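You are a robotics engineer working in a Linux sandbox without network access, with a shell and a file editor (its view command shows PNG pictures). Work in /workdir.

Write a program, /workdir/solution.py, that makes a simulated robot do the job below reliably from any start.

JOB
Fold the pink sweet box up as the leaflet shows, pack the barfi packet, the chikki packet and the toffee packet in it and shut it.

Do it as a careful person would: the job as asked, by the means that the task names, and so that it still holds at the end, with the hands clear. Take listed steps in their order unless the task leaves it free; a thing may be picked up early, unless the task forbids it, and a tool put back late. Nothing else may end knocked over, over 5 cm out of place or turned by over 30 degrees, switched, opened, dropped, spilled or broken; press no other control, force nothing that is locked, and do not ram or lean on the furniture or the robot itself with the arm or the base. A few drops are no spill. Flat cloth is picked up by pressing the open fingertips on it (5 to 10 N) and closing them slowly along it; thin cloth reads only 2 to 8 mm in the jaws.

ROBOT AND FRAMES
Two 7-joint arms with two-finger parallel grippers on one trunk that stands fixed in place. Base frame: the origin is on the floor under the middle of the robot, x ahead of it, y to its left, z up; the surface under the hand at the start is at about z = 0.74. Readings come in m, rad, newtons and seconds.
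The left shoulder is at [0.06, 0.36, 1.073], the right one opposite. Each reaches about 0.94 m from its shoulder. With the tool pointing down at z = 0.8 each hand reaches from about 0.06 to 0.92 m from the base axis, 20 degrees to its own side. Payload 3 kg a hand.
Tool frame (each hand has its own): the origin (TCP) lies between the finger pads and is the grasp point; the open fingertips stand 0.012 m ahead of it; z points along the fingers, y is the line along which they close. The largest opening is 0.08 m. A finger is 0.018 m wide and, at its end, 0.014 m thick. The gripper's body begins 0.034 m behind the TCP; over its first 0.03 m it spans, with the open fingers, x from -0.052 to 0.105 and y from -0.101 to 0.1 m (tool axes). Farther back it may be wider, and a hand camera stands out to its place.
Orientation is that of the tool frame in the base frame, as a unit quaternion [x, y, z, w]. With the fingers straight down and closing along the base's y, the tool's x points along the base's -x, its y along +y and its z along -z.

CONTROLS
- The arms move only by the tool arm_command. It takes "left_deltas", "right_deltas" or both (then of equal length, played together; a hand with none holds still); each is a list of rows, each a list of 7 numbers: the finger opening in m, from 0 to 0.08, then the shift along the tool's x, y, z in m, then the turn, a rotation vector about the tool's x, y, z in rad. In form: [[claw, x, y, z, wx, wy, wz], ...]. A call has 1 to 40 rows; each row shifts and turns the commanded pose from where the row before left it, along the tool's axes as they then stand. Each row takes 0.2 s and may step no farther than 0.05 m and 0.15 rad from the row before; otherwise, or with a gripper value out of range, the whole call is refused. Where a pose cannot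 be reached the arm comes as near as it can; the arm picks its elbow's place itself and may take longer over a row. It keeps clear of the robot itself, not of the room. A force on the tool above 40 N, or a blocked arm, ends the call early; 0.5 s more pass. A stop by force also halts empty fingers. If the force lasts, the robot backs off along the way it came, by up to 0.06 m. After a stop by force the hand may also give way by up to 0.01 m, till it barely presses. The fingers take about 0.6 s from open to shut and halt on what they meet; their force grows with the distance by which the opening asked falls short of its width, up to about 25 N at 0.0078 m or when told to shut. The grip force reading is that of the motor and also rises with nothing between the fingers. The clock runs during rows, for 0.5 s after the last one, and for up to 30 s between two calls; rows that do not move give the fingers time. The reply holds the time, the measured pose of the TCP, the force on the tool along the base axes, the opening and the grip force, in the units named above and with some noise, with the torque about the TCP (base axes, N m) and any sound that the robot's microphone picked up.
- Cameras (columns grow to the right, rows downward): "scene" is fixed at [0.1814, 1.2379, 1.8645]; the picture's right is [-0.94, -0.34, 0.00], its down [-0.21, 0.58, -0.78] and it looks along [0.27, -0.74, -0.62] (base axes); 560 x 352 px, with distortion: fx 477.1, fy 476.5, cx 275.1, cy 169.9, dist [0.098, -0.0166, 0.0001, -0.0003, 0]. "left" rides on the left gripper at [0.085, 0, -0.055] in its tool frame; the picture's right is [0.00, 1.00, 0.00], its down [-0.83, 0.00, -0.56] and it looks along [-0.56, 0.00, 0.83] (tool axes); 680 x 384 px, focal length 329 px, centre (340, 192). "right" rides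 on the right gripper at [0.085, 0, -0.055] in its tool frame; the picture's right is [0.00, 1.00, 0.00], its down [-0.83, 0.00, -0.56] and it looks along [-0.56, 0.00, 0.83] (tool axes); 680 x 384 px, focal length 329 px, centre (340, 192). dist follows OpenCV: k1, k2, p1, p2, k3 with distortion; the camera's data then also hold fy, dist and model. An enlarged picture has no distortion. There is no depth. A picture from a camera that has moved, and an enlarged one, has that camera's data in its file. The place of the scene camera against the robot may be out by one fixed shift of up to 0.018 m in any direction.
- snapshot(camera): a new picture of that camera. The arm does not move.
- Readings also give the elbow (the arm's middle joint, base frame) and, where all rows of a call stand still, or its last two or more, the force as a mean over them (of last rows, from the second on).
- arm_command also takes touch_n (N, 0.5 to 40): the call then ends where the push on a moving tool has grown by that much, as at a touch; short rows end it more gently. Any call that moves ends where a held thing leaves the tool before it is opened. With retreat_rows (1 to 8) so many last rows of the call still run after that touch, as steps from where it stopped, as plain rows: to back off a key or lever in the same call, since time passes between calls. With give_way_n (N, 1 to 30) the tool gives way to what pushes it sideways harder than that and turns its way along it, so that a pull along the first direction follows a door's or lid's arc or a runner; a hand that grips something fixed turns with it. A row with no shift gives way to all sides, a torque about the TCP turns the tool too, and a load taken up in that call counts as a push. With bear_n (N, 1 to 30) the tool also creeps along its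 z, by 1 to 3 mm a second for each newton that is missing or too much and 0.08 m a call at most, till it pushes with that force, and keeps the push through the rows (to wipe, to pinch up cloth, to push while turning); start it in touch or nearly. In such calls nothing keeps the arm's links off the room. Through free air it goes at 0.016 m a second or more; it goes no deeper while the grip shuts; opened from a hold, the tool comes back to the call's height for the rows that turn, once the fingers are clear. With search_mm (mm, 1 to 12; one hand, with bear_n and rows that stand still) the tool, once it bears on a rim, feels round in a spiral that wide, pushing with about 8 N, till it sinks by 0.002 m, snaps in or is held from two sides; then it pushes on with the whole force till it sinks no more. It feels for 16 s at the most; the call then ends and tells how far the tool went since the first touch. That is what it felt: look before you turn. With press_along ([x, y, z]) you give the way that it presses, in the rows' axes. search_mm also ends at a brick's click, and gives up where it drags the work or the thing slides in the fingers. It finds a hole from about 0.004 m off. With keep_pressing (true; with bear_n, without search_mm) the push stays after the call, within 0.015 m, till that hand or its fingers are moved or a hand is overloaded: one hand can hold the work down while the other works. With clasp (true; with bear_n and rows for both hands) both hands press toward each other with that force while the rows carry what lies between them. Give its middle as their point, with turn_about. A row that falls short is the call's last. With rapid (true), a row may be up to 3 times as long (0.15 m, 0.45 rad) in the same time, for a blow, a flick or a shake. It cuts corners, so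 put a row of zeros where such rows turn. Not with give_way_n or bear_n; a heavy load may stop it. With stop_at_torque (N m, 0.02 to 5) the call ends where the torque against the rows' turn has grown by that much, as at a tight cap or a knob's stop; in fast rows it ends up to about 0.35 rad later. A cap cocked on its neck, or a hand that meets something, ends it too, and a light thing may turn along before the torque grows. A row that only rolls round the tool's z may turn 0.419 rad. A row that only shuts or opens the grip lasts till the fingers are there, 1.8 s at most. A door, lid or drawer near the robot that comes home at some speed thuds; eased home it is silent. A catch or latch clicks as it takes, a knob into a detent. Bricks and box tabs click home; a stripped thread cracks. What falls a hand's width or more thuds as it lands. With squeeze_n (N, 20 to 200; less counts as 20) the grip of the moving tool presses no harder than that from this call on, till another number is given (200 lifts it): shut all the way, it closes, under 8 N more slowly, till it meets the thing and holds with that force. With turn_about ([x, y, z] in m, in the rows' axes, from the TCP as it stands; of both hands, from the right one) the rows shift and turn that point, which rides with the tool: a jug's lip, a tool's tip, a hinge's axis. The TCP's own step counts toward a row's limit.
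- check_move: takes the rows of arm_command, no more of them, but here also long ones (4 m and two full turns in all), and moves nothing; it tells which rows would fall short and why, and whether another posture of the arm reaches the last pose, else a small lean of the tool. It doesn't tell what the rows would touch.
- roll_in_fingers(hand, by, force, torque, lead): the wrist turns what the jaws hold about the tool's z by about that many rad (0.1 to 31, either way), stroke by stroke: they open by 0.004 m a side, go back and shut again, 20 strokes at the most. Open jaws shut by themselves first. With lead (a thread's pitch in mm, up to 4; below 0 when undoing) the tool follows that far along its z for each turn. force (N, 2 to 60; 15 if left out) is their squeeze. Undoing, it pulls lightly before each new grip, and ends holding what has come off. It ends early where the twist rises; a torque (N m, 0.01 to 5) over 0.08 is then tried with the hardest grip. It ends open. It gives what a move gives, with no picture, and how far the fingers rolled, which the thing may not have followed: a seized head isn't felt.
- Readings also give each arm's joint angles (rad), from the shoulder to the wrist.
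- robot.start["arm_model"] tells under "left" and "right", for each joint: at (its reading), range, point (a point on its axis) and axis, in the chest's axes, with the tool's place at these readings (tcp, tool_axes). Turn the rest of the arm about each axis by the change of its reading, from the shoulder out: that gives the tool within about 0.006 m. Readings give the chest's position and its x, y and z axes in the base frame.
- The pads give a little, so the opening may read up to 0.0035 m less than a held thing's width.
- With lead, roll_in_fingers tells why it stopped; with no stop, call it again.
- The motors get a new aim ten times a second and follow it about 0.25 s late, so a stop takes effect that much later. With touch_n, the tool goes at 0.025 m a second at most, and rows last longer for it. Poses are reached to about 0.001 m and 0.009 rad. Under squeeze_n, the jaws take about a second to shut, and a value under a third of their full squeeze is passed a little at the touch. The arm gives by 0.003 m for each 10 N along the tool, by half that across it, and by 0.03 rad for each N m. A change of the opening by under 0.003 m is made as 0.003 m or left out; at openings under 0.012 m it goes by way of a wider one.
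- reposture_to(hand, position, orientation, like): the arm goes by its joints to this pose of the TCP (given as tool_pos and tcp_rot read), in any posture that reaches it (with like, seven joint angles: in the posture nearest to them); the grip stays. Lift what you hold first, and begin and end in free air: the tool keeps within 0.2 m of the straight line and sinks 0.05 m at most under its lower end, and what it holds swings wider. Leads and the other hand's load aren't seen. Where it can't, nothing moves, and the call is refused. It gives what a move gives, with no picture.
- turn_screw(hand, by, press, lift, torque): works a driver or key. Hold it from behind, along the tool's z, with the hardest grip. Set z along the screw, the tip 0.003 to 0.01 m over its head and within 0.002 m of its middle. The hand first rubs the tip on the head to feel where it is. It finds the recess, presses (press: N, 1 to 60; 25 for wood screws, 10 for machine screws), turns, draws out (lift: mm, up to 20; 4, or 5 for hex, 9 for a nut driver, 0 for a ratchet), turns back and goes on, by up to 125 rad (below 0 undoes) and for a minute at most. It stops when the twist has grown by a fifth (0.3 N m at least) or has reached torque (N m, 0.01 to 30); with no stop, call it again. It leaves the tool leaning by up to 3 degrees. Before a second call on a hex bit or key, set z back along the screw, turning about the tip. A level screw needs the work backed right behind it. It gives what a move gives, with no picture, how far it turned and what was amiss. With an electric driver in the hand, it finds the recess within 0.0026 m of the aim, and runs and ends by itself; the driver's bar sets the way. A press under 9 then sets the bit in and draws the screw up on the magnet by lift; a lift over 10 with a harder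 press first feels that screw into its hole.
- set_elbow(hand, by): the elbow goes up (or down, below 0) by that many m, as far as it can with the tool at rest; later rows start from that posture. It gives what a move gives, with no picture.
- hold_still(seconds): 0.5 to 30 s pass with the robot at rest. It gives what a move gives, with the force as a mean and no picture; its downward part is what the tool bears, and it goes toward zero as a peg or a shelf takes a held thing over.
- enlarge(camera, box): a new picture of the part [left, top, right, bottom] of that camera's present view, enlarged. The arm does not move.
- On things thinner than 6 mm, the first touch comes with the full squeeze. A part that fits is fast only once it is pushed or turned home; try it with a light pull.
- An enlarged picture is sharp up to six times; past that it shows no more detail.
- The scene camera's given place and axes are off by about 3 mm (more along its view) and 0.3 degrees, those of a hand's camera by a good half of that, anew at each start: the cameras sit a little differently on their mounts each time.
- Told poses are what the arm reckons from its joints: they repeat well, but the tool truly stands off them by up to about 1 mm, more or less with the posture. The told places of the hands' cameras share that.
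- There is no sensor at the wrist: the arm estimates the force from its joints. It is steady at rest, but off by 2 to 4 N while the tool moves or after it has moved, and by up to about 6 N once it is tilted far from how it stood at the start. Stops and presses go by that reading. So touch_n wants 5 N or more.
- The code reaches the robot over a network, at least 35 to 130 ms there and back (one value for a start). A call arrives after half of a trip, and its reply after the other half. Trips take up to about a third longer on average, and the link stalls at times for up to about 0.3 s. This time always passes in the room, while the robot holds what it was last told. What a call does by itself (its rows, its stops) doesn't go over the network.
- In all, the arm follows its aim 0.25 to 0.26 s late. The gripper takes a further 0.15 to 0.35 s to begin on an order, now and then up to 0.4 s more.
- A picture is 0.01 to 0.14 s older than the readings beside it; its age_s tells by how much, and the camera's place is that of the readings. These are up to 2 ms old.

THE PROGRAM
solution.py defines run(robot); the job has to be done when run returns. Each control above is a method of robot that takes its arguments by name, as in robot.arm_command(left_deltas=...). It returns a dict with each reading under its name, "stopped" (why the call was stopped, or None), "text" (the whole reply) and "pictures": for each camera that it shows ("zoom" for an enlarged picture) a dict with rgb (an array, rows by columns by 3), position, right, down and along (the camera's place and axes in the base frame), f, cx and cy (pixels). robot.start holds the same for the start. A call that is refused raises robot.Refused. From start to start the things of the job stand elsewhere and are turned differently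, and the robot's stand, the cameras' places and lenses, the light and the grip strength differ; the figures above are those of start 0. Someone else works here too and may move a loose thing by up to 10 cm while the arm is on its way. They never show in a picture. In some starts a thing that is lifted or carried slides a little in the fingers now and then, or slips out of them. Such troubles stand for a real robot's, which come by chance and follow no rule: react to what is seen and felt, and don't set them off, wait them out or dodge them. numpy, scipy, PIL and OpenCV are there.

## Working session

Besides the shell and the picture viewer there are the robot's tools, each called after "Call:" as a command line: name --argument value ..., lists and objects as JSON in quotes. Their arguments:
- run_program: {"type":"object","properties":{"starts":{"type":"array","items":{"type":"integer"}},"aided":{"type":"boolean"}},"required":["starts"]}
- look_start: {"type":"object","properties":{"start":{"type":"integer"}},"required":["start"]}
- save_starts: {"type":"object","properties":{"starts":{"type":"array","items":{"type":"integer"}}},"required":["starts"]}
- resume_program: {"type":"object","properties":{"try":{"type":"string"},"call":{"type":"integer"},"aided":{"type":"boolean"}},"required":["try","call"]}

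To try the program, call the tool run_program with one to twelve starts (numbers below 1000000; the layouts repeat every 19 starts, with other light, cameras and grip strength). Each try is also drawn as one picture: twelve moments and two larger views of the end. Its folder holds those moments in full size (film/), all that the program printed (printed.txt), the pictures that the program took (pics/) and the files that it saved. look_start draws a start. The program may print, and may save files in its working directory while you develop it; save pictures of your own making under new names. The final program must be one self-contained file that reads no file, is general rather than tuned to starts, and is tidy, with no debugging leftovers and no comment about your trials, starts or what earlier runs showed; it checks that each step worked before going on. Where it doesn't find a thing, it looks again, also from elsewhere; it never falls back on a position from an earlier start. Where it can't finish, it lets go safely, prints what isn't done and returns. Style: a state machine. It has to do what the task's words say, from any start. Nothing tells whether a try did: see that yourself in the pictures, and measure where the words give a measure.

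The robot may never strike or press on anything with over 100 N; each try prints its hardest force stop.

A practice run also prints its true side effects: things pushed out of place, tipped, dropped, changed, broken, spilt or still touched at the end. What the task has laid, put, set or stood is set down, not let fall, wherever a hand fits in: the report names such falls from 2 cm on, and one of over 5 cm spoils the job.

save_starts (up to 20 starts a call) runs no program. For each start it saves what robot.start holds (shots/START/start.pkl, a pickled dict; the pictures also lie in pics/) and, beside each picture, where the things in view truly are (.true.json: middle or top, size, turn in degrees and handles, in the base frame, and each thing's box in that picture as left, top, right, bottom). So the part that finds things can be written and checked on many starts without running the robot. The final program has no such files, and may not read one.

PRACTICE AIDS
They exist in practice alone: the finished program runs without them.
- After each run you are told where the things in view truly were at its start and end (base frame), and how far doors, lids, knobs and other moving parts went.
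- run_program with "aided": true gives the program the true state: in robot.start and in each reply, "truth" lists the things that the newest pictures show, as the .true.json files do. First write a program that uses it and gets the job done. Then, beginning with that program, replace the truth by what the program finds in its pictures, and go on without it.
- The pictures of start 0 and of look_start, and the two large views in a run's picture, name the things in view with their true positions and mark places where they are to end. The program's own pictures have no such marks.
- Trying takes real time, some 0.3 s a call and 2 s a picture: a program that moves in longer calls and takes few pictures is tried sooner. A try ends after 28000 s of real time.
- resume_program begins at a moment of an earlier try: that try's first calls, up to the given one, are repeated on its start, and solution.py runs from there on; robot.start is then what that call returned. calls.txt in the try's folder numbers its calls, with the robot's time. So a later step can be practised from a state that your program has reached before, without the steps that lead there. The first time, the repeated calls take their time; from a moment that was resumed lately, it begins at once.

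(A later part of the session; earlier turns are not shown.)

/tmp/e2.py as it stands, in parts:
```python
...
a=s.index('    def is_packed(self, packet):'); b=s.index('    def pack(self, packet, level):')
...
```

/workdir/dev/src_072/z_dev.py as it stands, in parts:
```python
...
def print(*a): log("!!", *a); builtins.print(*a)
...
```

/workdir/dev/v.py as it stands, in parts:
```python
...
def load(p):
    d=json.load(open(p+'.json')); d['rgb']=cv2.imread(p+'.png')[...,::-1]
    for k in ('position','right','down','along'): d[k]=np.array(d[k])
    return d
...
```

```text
truly, at the end (base frame, m): pink sweet box right wall top middle [0.558, 0.072, 0.813], turned to 89.2 degrees (shut 90.0, open 0.0); pink sweet box left wall top middle [0.549, 0.252, 0.813], turned to 89.4 degrees (shut 90.0, open 0.0); pink sweet box left lid wing middle [0.552, 0.243, 0.784], turned to 90.8 degrees (shut 90.0, open 0.0); pink sweet box left outer wall middle [0.549, 0.255, 0.777], turned to 89.6 degrees (shut 90.0, open 0.0); pink sweet box right lid wing middle [0.559, 0.08, 0.784], turned to 90.5 degrees (shut 90.0, open 0.0); pink sweet box right outer wall middle [0.558, 0.068, 0.777], turned to 89.6 degrees (shut 90.0, open 0.0); pink sweet box left inner wall middle [0.549, 0.248, 0.778], turned to 90.1 degrees (shut 90.0, open 0.0); pink sweet box right inner wall middle [0.558, 0.076, 0.778], turned to 90.2 degrees (shut 90.0, open 0.0); pink sweet box lid middle [0.554, 0.162, 0.81], turned to 91.5 degrees (shut 90.0, open 0.0); pink sweet box back wall middle [0.607, 0.164, 0.777], turned to 91.0 degrees (shut 90.0, open 0.0); pink sweet box front wall middle [0.499, 0.159, 0.777], turned to 89.3 degrees (shut 90.0, open 0.0); sweets board middle [0.702, -0.252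, 0.745], turned 177.0 degrees; sweet box leaflet middle [0.946, 0.094, 0.873], turned -96.0 degrees
truly, parts that move: pink sweet box left back ear turns from 90 (shut) to 0 (open) degrees: 0 at the start, -27.8 to 148.4 on the way, 89.5 at the end; pink sweet box left lid wing turns from 90 (shut) to 0 (open) degrees: 0 at the start, -1.4 to 154.4 on the way, 90.8 at the end; pink sweet box back wall turns from 90 (shut) to 0 (open) degrees: -0 at the start, -0 to 148.2 on the way, 91 at the end; pink sweet box lid turns from 90 (shut) to 0 (open) degrees: -0 at the start, -104.4 to 91.5 on the way, 91.5 at the end; pink sweet box left outer wall turns from 90 (shut) to 0 (open) degrees: -0 at the start, -0 to 90.4 on the way, 89.6 at the end; pink sweet box right inner wall turns from 90 (shut) to 0 (open) degrees: 0 at the start, 0 to 103.8 on the way, 90.2 at the end; pink sweet box left wall top turns from 90 (shut) to 0 (open) degrees: 0 at the start, 0 to 90.6 on the way, 89.4 at the end; pink sweet box tuck flap turns from 90 (shut) to 0 (open) degrees: -0 at the start, -0 to 128.8 on the way, 88.1 at the end
The box is packed and shut.

start 206: the program ran to its end; ended at 941 s after 565 calls; force stops 0; side effects: none; picture: runs/072_start206/film.png
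truly, at the start (base frame, m): pink sweet box middle [0.422, 0.163, 0.741], turned -70.0 degrees; barfi packet middle [0.586, -0.14, 0.758], turned 177.0 degrees; pink sweet box inside top [0.426, 0.164, 0.743], turned -70.0 degrees; chikki packet middle [0.582, -0.225, 0.758], turned 177.0 degrees; toffee packet middle [0.577, -0.31, 0.758], turned 177.0 degrees; pink sweet box lid middle [0.589, 0.223, 0.741], turned to -0.0 degrees (shut 90.0, open 0.0); pink sweet box right lid wing middle [0.625, 0.121, 0.741], turned to 0.0 degrees (shut 90.0, open 0.0); pink sweet box tuck flap middle [0.668, 0.252, 0.741], turned to -0.0 degrees (shut 90.0, open 0.0); pink sweet box back wall middle [0.506, 0.193, 0.741], turned to -0.0 degrees (shut 90.0, open 0.0); pink sweet box right back ear middle [0.544, 0.086, 0.741], turned to 0.0 degrees (shut 90.0, open 0.0); pink sweet box left lid wing middle [0.551, 0.325, 0.741], turned to 0.0 degrees (shut 90.0, open 0.0); sweets board middle [0.582, -0.225, 0.745], turned 177.0 degrees; sweet box leaflet middle [0.839, 0.043, 0.873], turned -93.0 degrees; pink sweet box left back ear middle [0.466, 0.3, 0.741], turned to 0.0 degrees (shut 90.0, open 0.0); pink sweet box right outer wall middle [0.466, 0.042, 0.741], turned to -0.0 degrees (shut 90.0, open 0.0); pink sweet box right wall top middle [0.479, 0.005, 0.741], turned to 0.0 degrees (shut 90.0, open 0.0)
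truly, at the end (base frame, m): pink sweet box right wall top middle [0.524, 0.077, 0.813], turned to 88.3 degrees (shut 90.0, open 0.0); pink sweet box left wall top middle [0.512, 0.257, 0.813], turned to 89.6 degrees (shut 90.0, open 0.0); pink sweet box right lid wing middle [0.525, 0.085, 0.784], turned to 90.3 degrees (shut 90.0, open 0.0); pink sweet box right outer wall middle [0.524, 0.073, 0.777], turned to 89.6 degrees (shut 90.0, open 0.0); pink sweet box left lid wing middle [0.514, 0.248, 0.784], turned to 90.5 degrees (shut 90.0, open 0.0); pink sweet box left outer wall middle [0.511, 0.26, 0.777], turned to 89.6 degrees (shut 90.0, open 0.0); pink sweet box right inner wall middle [0.524, 0.081, 0.778], turned to 91.1 degrees (shut 90.0, open 0.0); pink sweet box left inner wall middle [0.512, 0.253, 0.778], turned to 89.9 degrees (shut 90.0, open 0.0); pink sweet box lid middle [0.518, 0.167, 0.81], turned to 91.5 degrees (shut 90.0, open 0.0); pink sweet box back wall middle [0.571, 0.17, 0.777], turned to 91.0 degrees (shut 90.0, open 0.0); pink sweet box front wall middle [0.463, 0.163, 0.777], turned to 89.3 degrees (shut 90.0, open 0.0); pink sweet box tuck flap middle [0.466, 0.163, 0.776], turned to 88.1 degrees (shut 90.0, open 0.0); sweets board middle [0.582, -0.225, 0.745], turned 177.0 degrees; sweet box leaflet middle [0.839, 0.043, 0.873], turned -93.0 degrees
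truly, parts that move: pink sweet box lid turns from 90 (shut) to 0 (open) degrees: -0 at the start, -105.5 to 91.5 on the way, 91.5 at the end; pink sweet box right lid wing turns from 90 (shut) to 0 (open) degrees: 0 at the start, -1.4 to 153.5 on the way, 90.3 at the end; pink sweet box tuck flap turns from 90 (shut) to 0 (open) degrees: -0 at the start, -0.9 to 129.3 on the way, 88.1 at the end; pink sweet box back wall turns from 90 (shut) to 0 (open) degrees: -0 at the start, -0 to 149.4 on the way, 91 at the end; pink sweet box right back ear turns from 90 (shut) to 0 (open) degrees: 0 at the start, -32.2 to 146.2 on the way, 89.5 at the end; pink sweet box left lid wing turns from 90 (shut) to 0 (open) degrees: 0 at the start, -1.3 to 153.9 on the way, 90.5 at the end; pink sweet box left back ear turns from 90 (shut) to 0 (open) degrees: 0 at the start, -32.2 to 148.4 on the way, 89.5 at the end; pink sweet box right outer wall turns from 90 (shut) to 0 (open) degrees: -0 at the start, -0 to 90.4 on the way, 89.6 at the end
The box is packed and shut.

start 207: the program ran to its end; ended at 876 s after 530 calls; force stops 0; side effects: none; picture: runs/072_start207/film.png
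truly, at the start (base frame, m): pink sweet box middle [0.508, 0.132, 0.741], turned -109.0 degrees; barfi packet middle [0.49, -0.208, 0.758], turned -139.0 degrees; pink sweet box inside top [0.512, 0.131, 0.743], turned -109.0 degrees; chikki packet middle [0.545, -0.272, 0.758], turned -139.0 degrees; toffee packet middle [0.601, -0.336, 0.758], turned -139.0 degrees; sweets board middle [0.545, -0.272, 0.745], turned -139.0 degrees; pink sweet box left back ear middle [0.628, 0.212, 0.741], turned to 0.0 degrees (shut 90.0, open 0.0); pink sweet box left outer wall middle [0.549, 0.254, 0.741], turned to -0.0 degrees (shut 90.0, open 0.0); pink sweet box left wall top middle [0.561, 0.291, 0.741], turned to 0.0 degrees (shut 90.0, open 0.0); pink sweet box back wall middle [0.593, 0.103, 0.741], turned to -0.0 degrees (shut 90.0, open 0.0); pink sweet box left lid wing middle [0.71, 0.178, 0.741], turned to 0.0 degrees (shut 90.0, open 0.0); pink sweet box left inner wall middle [0.573, 0.327, 0.741], turned to 0.0 degrees (shut 90.0, open 0.0); pink sweet box lid middle [0.676, 0.075, 0.741], turned to -0.0 degrees (shut 90.0, open 0.0); pink sweet box left front ear middle [0.461, 0.268, 0.741], turned to -0.0 degrees (shut 90.0, open 0.0); pink sweet box front wall middle [0.423, 0.16, 0.741], turned to 0.0 degrees (shut 90.0, open 0.0); pink sweet box right inner wall middle [0.442, -0.063, 0.741], turned to 0.0 degrees (shut 90.0, open 0.0)
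truly, at the end (base frame, m): pink sweet box right wall top middle [0.549, 0.068, 0.813], turned to 89.9 degrees (shut 90.0, open 0.0); pink sweet box left wall top middle [0.537, 0.248, 0.813], turned to 89.4 degrees (shut 90.0, open 0.0); pink sweet box right lid wing middle [0.55, 0.076, 0.785], turned to 90.3 degrees (shut 90.0, open 0.0); pink sweet box left lid wing middle [0.538, 0.239, 0.785], turned to 90.6 degrees (shut 90.0, open 0.0); pink sweet box right outer wall middle [0.549, 0.064, 0.777], turned to 89.6 degrees (shut 90.0, open 0.0); pink sweet box left outer wall middle [0.536, 0.251, 0.777], turned to 89.6 degrees (shut 90.0, open 0.0); pink sweet box right inner wall middle [0.549, 0.072, 0.778], turned to 89.5 degrees (shut 90.0, open 0.0); pink sweet box left inner wall middle [0.537, 0.244, 0.778], turned to 90.0 degrees (shut 90.0, open 0.0); pink sweet box lid middle [0.543, 0.158, 0.811], turned to 90.2 degrees (shut 90.0, open 0.0); pink sweet box back wall middle [0.596, 0.161, 0.777], turned to 91.1 degrees (shut 90.0, open 0.0); pink sweet box tuck flap middle [0.491, 0.154, 0.778], turned to 89.4 degrees (shut 90.0, open 0.0); pink sweet box front wall middle [0.488, 0.154, 0.777], turned to 89.3 degrees (shut 90.0, open 0.0); sweets board middle [0.545, -0.272, 0.745], turned -139.0 degrees; sweet box leaflet middle [0.929, -0.017, 0.873], turned -105.0 degrees
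truly, parts that move: pink sweet box left back ear turns from 90 (shut) to 0 (open) degrees: 0 at the start, -27.8 to 146.2 on the way, 89.5 at the end; pink sweet box left outer wall turns from 90 (shut) to 0 (open) degrees: -0 at the start, -0 to 90.4 on the way, 89.6 at the end; pink sweet box left wall top turns from 90 (shut) to 0 (open) degrees: 0 at the start, 0 to 99.1 on the way, 89.4 at the end; pink sweet box back wall turns from 90 (shut) to 0 (open) degrees: -0 at the start, -0 to 148.2 on the way, 91.1 at the end; pink sweet box left lid wing turns from 90 (shut) to 0 (open) degrees: 0 at the start, -1.4 to 154.2 on the way, 90.6 at the end; pink sweet box left inner wall turns from 90 (shut) to 0 (open) degrees: 0 at the start, 0 to 106 on the way, 90 at the end; pink sweet box lid turns from 90 (shut) to 0 (open) degrees: -0 at the start, -106.9 to 90.2 on the way, 90.2 at the end; pink sweet box left front ear turns from 90 (shut) to 0 (open) degrees: -0 at the start, -7.4 to 148.5 on the way, 89.5 at the end
The box is packed and shut.

start 208: the program ran to its end; ended at 875 s after 533 calls; force stops 0; side effects: none; picture: runs/072_start208/film.png
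truly, at the start (base frame, m): pink sweet box middle [0.522, 0.078, 0.741], turned -109.0 degrees; barfi packet middle [0.475, -0.303, 0.758], turned -114.0 degrees; pink sweet box inside top [0.525, 0.077, 0.743], turned -109.0 degrees; chikki packet middle [0.553, -0.338, 0.758], turned -114.0 degrees; toffee packet middle [0.631, -0.372, 0.758], turned -114.0 degrees; sweets board middle [0.553, -0.338, 0.745], turned -114.0 degrees; pink sweet box left back ear middle [0.642, 0.157, 0.741], turned to 0.0 degrees (shut 90.0, open 0.0); pink sweet box left outer wall middle [0.564, 0.2, 0.741], turned to -0.0 degrees (shut 90.0, open 0.0); pink sweet box back wall middle [0.606, 0.049, 0.741], turned to -0.0 degrees (shut 90.0, open 0.0); pink sweet box left wall top middle [0.576, 0.237, 0.741], turned to 0.0 degrees (shut 90.0, open 0.0); pink sweet box left lid wing middle [0.724, 0.123, 0.741], turned to 0.0 degrees (shut 90.0, open 0.0); pink sweet box left inner wall middle [0.589, 0.273, 0.741], turned to 0.0 degrees (shut 90.0, open 0.0); pink sweet box left front ear middle [0.476, 0.214, 0.741], turned to -0.0 degrees (shut 90.0, open 0.0); pink sweet box lid middle [0.689, 0.02, 0.741], turned to -0.0 degrees (shut 90.0, open 0.0); pink sweet box front wall middle [0.437, 0.107, 0.741], turned to 0.0 degrees (shut 90.0, open 0.0); pink sweet box right inner wall middle [0.455, -0.117, 0.741], turned to 0.0 degrees (shut 90.0, open 0.0)
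truly, at the end (base frame, m): pink sweet box right wall top middle [0.555, 0.078, 0.813], turned to 90.0 degrees (shut 90.0, open 0.0); pink sweet box left wall top middle [0.55, 0.258, 0.813], turned to 89.5 degrees (shut 90.0, open 0.0); pink sweet box right lid wing middle [0.557, 0.086, 0.784], turned to 90.2 degrees (shut 90.0, open 0.0); pink sweet box right outer wall middle [0.555, 0.075, 0.777], turned to 89.6 degrees (shut 90.0, open 0.0); pink sweet box left lid wing middle [0.552, 0.25, 0.784], turned to 90.3 degrees (shut 90.0, open 0.0); pink sweet box left outer wall middle [0.55, 0.262, 0.777], turned to 89.6 degrees (shut 90.0, open 0.0); pink sweet box right inner wall middle [0.555, 0.082, 0.778], turned to 89.5 degrees (shut 90.0, open 0.0); pink sweet box left inner wall middle [0.55, 0.255, 0.778], turned to 90.0 degrees (shut 90.0, open 0.0); pink sweet box lid middle [0.553, 0.168, 0.81], turned to 91.5 degrees (shut 90.0, open 0.0); pink sweet box back wall middle [0.606, 0.17, 0.777], turned to 91.0 degrees (shut 90.0, open 0.0); pink sweet box front wall middle [0.498, 0.166, 0.777], turned to 89.3 degrees (shut 90.0, open 0.0); pink sweet box tuck flap middle [0.501, 0.167, 0.776], turned to 88.1 degrees (shut 90.0, open 0.0); sweets board middle [0.553, -0.338, 0.745], turned -114.0 degrees; sweet box leaflet middle [0.942, 0.03, 0.873], turned -90.0 degrees
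truly, parts that move: pink sweet box left back ear turns from 90 (shut) to 0 (open) degrees: 0 at the start, -27.6 to 147.9 on the way, 89.5 at the end; pink sweet box left outer wall turns from 90 (shut) to 0 (open) degrees: -0 at the start, -0 to 90.4 on the way, 89.6 at the end; pink sweet box back wall turns from 90 (shut) to 0 (open) degrees: -0 at the start, -0 to 147.8 on the way, 91 at the end; pink sweet box left wall top turns from 90 (shut) to 0 (open) degrees: 0 at the start, 0 to 99 on the way, 89.5 at the end; pink sweet box left lid wing turns from 90 (shut) to 0 (open) degrees: 0 at the start, -1.5 to 153.5 on the way, 90.3 at the end; pink sweet box left inner wall turns from 90 (shut) to 0 (open) degrees: 0 at the start, 0 to 109 on the way, 90 at the end; pink sweet box left front ear turns from 90 (shut) to 0 (open) degrees: -0 at the start, -10.9 to 147.3 on the way, 89.5 at the end; pink sweet box lid turns from 90 (shut) to 0 (open) degrees: -0 at the start, -106.2 to 91.5 on the way, 91.5 at the end
The box is packed and shut.

start 209: the program ran to its end; ended at 889 s after 530 calls; force stops 0; side effects: none; picture: runs/072_start209/film.png
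truly, at the start (base frame, m): pink sweet box middle [0.569, 0.142, 0.741], turned -101.0 degrees; barfi packet middle [0.665, -0.184, 0.758], turned 156.0 degrees; pink sweet box inside top [0.573, 0.141, 0.743], turned -101.0 degrees; chikki packet middle [0.631, -0.262, 0.758], turned 156.0 degrees; toffee packet middle [0.596, -0.34, 0.758], turned 156.0 degrees; sweets board middle [0.631, -0.262, 0.745], turned 156.0 degrees; pink sweet box back wall middle [0.657, 0.125, 0.741], turned to -0.0 degrees (shut 90.0, open 0.0); pink sweet box front wall middle [0.481, 0.158, 0.741], turned to 0.0 degrees (shut 90.0, open 0.0); pink sweet box right outer wall middle [0.545, 0.015, 0.741], turned to -0.0 degrees (shut 90.0, open 0.0); pink sweet box right back ear middle [0.635, 0.014, 0.741], turned to 0.0 degrees (shut 90.0, open 0.0); pink sweet box left outer wall middle [0.593, 0.269, 0.741], turned to -0.0 degrees (shut 90.0, open 0.0); pink sweet box right front ear middle [0.462, 0.046, 0.741], turned to -0.0 degrees (shut 90.0, open 0.0); pink sweet box left back ear middle [0.677, 0.237, 0.741], turned to 0.0 degrees (shut 90.0, open 0.0); pink sweet box left front ear middle [0.504, 0.27, 0.741], turned to -0.0 degrees (shut 90.0, open 0.0); pink sweet box right wall top middle [0.538, -0.023, 0.741], turned to 0.0 degrees (shut 90.0, open 0.0); pink sweet box lid middle [0.744, 0.109, 0.741], turned to -0.0 degrees (shut 90.0, open 0.0)
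truly, at the end (base frame, m): pink sweet box right wall top middle [0.559, 0.075, 0.813], turned to 89.9 degrees (shut 90.0, open 0.0); pink sweet box left wall top middle [0.549, 0.255, 0.813], turned to 89.3 degrees (shut 90.0, open 0.0); pink sweet box right lid wing middle [0.559, 0.083, 0.785], turned to 90.1 degrees (shut 90.0, open 0.0); pink sweet box left lid wing middle [0.55, 0.246, 0.785], turned to 90.5 degrees (shut 90.0, open 0.0); pink sweet box right outer wall middle [0.559, 0.071, 0.777], turned to 89.6 degrees (shut 90.0, open 0.0); pink sweet box left outer wall middle [0.548, 0.258, 0.777], turned to 89.6 degrees (shut 90.0, open 0.0); pink sweet box right inner wall middle [0.559, 0.078, 0.778], turned to 89.6 degrees (shut 90.0, open 0.0); pink sweet box left inner wall middle [0.549, 0.251, 0.778], turned to 90.1 degrees (shut 90.0, open 0.0); pink sweet box lid middle [0.554, 0.165, 0.812], turned to 89.9 degrees (shut 90.0, open 0.0); pink sweet box back wall middle [0.607, 0.168, 0.777], turned to 91.0 degrees (shut 90.0, open 0.0); pink sweet box tuck flap middle [0.502, 0.162, 0.779], turned to 89.8 degrees (shut 90.0, open 0.0); pink sweet box front wall middle [0.499, 0.162, 0.777], turned to 89.3 degrees (shut 90.0, open 0.0); sweets board middle [0.631, -0.262, 0.745], turned 156.0 degrees; sweet box leaflet middle [0.989, -0.044, 0.873], turned -93.0 degrees
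truly, parts that move: pink sweet box back wall turns from 90 (shut) to 0 (open) degrees: -0 at the start, -0 to 148.3 on the way, 91 at the end; pink sweet box front wall turns from 90 (shut) to 0 (open) degrees: 0 at the start, 0 to 140.7 on the way, 89.3 at the end; pink sweet box right outer wall turns from 90 (shut) to 0 (open) degrees: -0 at the start, -0 to 90.4 on the way, 89.6 at the end; pink sweet box right back ear turns from 90 (shut) to 0 (open) degrees: 0 at the start, -27.8 to 146 on the way, 89.5 at the end; pink sweet box left outer wall turns from 90 (shut) to 0 (open) degrees: -0 at the start, -0 to 90.4 on the way, 89.6 at the end; pink sweet box right front ear turns from 90 (shut) to 0 (open) degrees: -0 at the start, -8.7 to 147.1 on the way, 89.5 at the end; pink sweet box left back ear turns from 90 (shut) to 0 (open) degrees: 0 at the start, -27.8 to 147.5 on the way, 89.5 at the end; pink sweet box left front ear turns from 90 (shut) to 0 (open) degrees: -0 at the start, -8.7 to 147.1 on the way, 89.5 at the end
The box is packed and shut.
```

View /workdir/runs/072_start200/film.png

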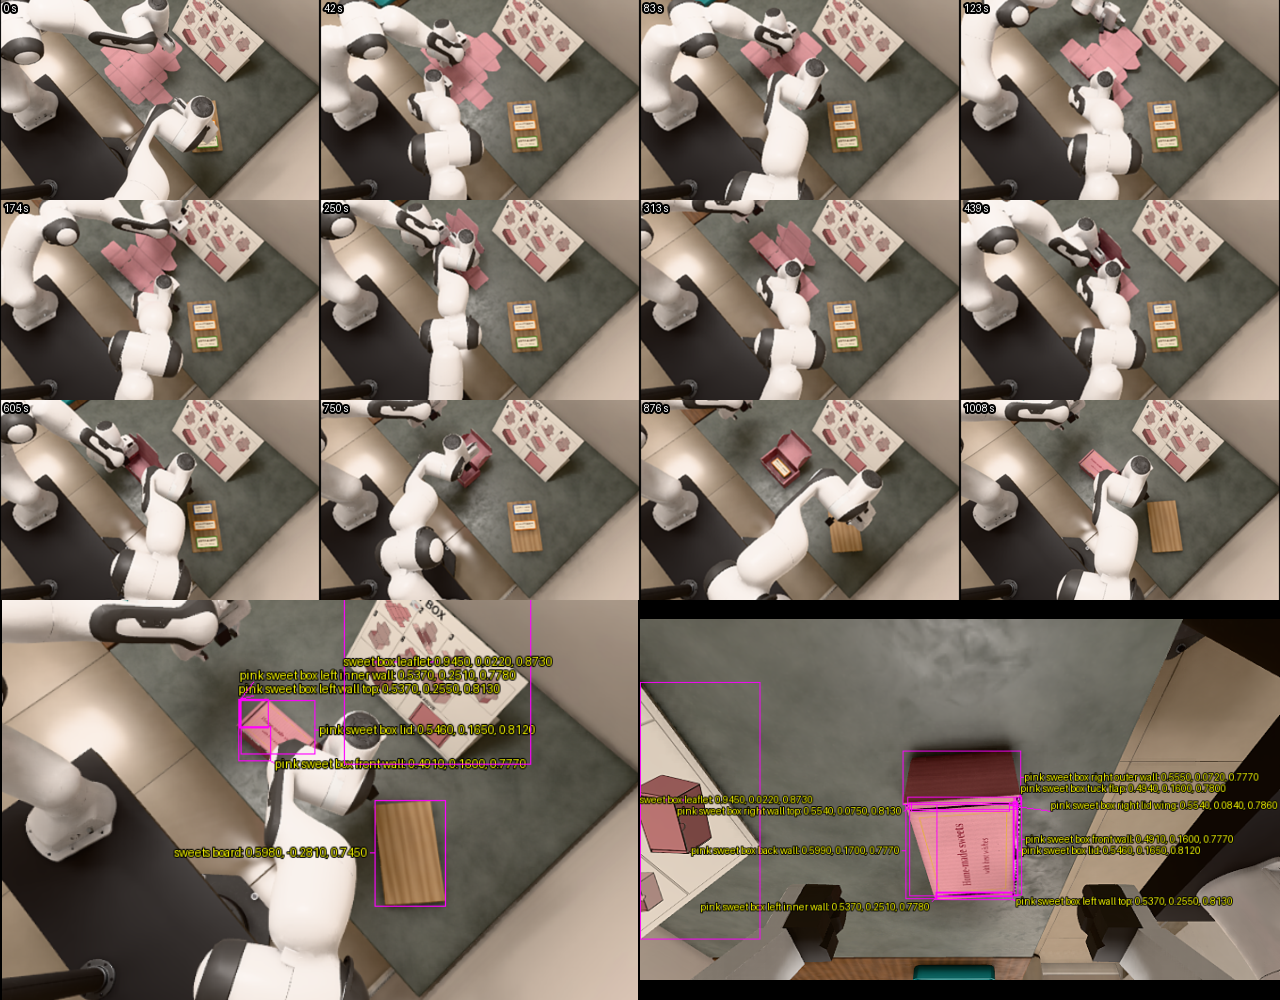

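```bash
cd /workdir; ls runs/072_start200 runs/072_start200/film; ls runs/072_start200/pics | grep png | tail -22; cat dev/mont.py; for s in 200 201 202 203 204 205 206 207 208 209; do ls runs/072_start$s/pics | grep -c png; done
```

```text
runs/072_start200:
calls.txt
film
film.png
pics
printed.txt
solution.py

runs/072_start200/film:
00_0s.png
01_42s.png
02_83s.png
03_123s.png
04_174s.png
05_250s.png
06_313s.png
07_439s.png
08_605s.png
09_750s.png
10_876s.png
11_1008s.png
512_right.png
530_left.png
532_left.png
534_left.png
537_right.png
539_right.png
541_right.png
550_left.png
560_left.png
562_left.png
566_right.png
568_right.png
570_right.png
578_left.png
588_left.png
590_left.png
592_left.png
599_left.png
605_left.png
618_left.png
621_left.png
628_left.png
import cv2,numpy as np,glob,sys
def mont(files,out,cols=2,w=None,rot=False):
    I=[cv2.imread(x) for x in files]
    if w is None: w=I[0].shape[1]
    h=int(w*384/680)
    J=[]
    for f,i in zip(files,I):
        k=cv2.resize(i,(w,int(w*i.shape[0]/i.shape[1])),interpolation=cv2.INTER_AREA)
        if rot: k=k[::-1,::-1].copy()
        cv2.putText(k,f.split('/')[-1][:-4],(3,14),0,0.5,(0,255,255),1)
        J.append(k)
    h=max(j.shape[0] for j in J)
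    J=[np.pad(j,((0,h-j.shape[0]),(0,0),(0,0))) for j in J]
    while len(J)%cols: J.append(J[0]*0)
    cv2.imwrite(out,np.vstack([np.hstack(J[r:r+cols]) for r in range(0,len(J),cols)]))
if __name__=='__main__':
    a=sys.argv[1:]; rot='-r' in a; a=[x for x in a if x!='-r']
    mont(a[2:],'/workdir/pics/m.png',int(a[0]),int(a[1]),rot)
85
85
79
81
79
79
79
79
79
79
```

```bash
cd /workdir && cat > dev/chk.py <<'E'
import sys,glob,json,cv2,numpy as np
rows=[]
for d in sys.argv[1:]:
    F=sorted(glob.glob(f'/workdir/runs/{d}/pics/*_left.png'),key=lambda f:int(f.split('/')[-1].split('_')[0]))
    top=[]
    for f in F[10:]:
        j=json.load(open(f[:-4]+'.json')); p=j['position']; a=j['along']
        if abs(p[2]-1.03)<0.006 and a[0]>0.2 and abs(a[1])<0.1: top.append(f)
    T=[cv2.resize(cv2.imread(f)[70:300,190:490],(208,160),interpolation=cv2.INTER_AREA) for f in top[-5:]]
    T+=[np.zeros((160,208,3),np.uint8)]*(5-len(T))
    T=T[:4] if len(top)<5 else T[1:]
    T.append(cv2.resize(cv2.imread(F[-1])[60:330,170:520],(208,160),interpolation=cv2.INTER_AREA))
    r=np.hstack(T); cv2.putText(r,d,(3,14),0,0.5,(0,255,255),1); rows.append(r); print(d,len(top))
cv2.imwrite('/workdir/pics/m.png',np.vstack(rows))
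E
python3 dev/chk.py 072_start20{0,1,2,3,4,5,6,7,8,9}; cat runs/072_start20*/printed.txt
```

```text
072_start200 4
072_start201 4
072_start202 3
072_start203 3
072_start204 3
072_start205 3
072_start206 3
072_start207 3
072_start208 3
072_start209 3
pack the chikki packet: a move was stopped: stopped in row 4 (right hand): the held thing left the tool; the commanded pose is now the measured one
The box is packed and shut.
pack the barfi packet: a move was stopped: stopped in row 4 (right hand): the held thing left the tool; the commanded pose is now the measured one
The box is packed and shut.
The box is packed and shut.
lift the front wall: a move was stopped: stopped in row 7 (left hand): the force on the tool passed its limit at 40 N (the readings are from after the stop); the commanded pose is now the measured one
The box is packed and shut.
The box is packed and shut.
The box is packed and shut.
The box is packed and shut.
The box is packed and shut.
The box is packed and shut.
The box is packed and shut.
```

View /workdir/pics/m.png

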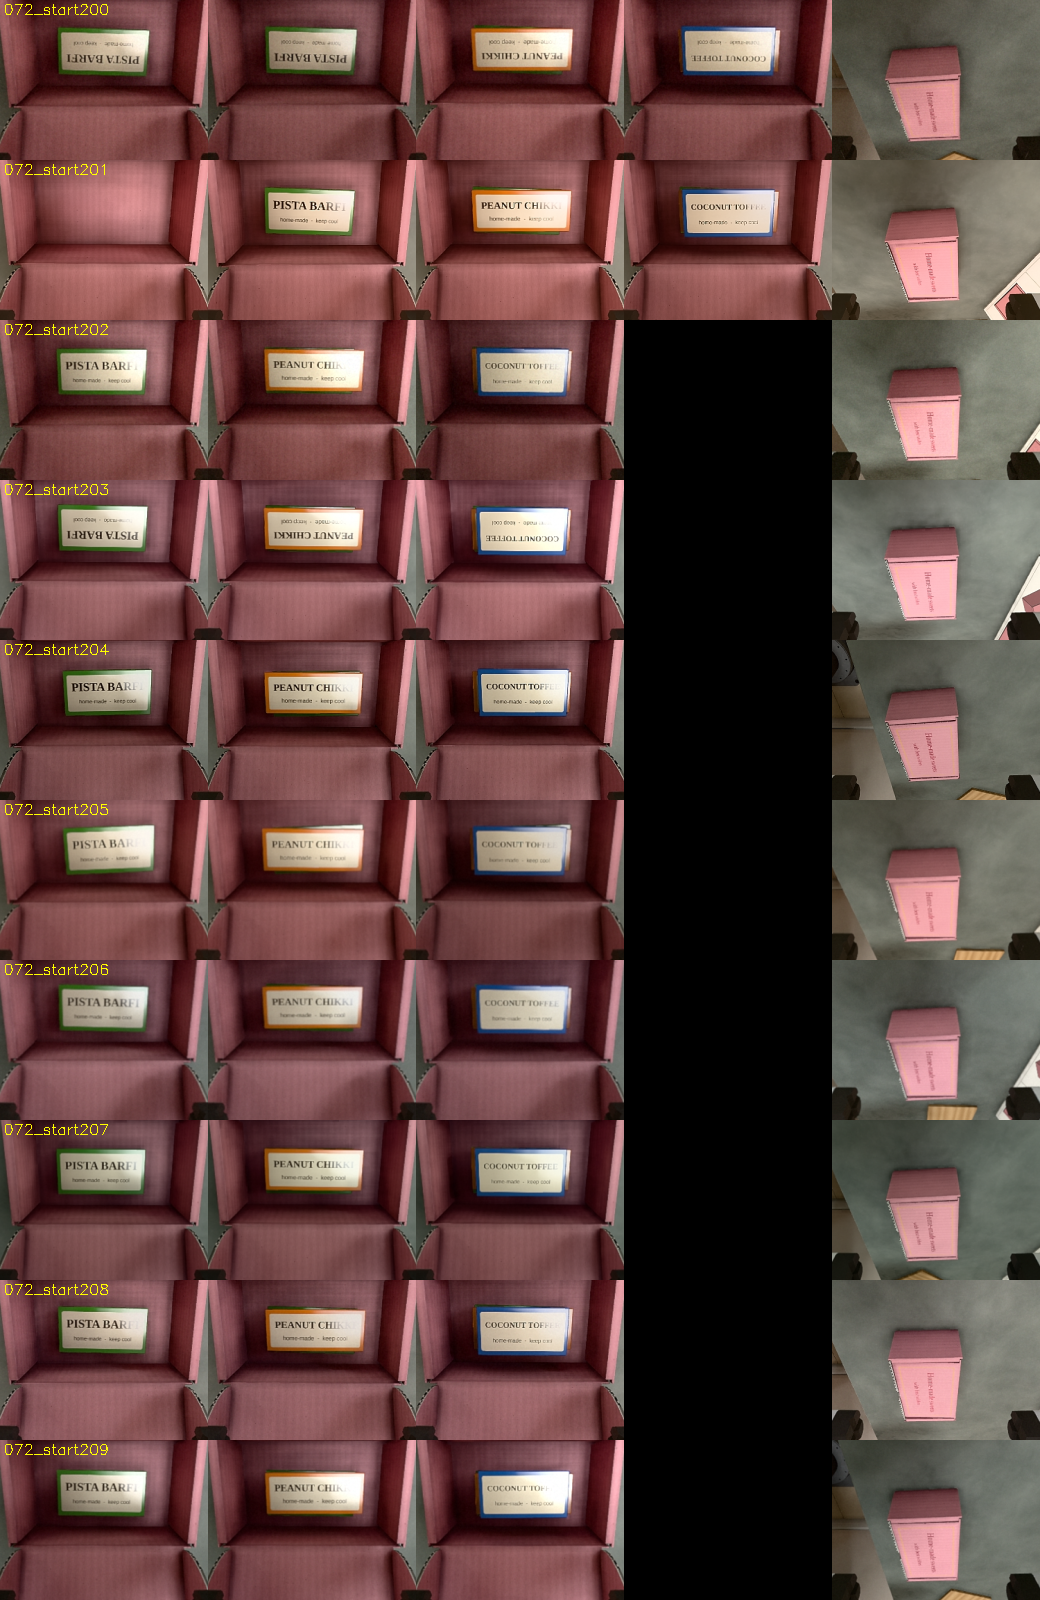

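```bash
cd /workdir && sed -n 12,40p runs/072_start203/calls.txt | cut -c1-220; cmp solution.py runs/072_start203/solution.py && echo same
```

```text
12 21.7 s arm_command
13 21.8 s snapshot
14 23.4 s arm_command
15 24.5 s arm_command
16 24.6 s snapshot
17 27.9 s arm_command
18 29.4 s arm_command
19 30.8 s arm_command
20 31.7 s arm_command
21 31.8 s snapshot
22 34.9 s arm_command
23 36.3 s arm_command
24 37.2 s arm_command
25 38.4 s arm_command
26 40.6 s arm_command
27 41.4 s arm_command
28 43.0 s arm_command
29 45.7 s arm_command
30 47.3 s arm_command
31 49.7 s arm_command
32 51.9 s arm_command
33 53.3 s arm_command
34 54.2 s arm_command
35 55.0 s arm_command
36 55.1 s snapshot
37 59.0 s arm_command
38 60.5 s arm_command
39 62.0 s arm_command
40 62.8 s arm_command
same
```

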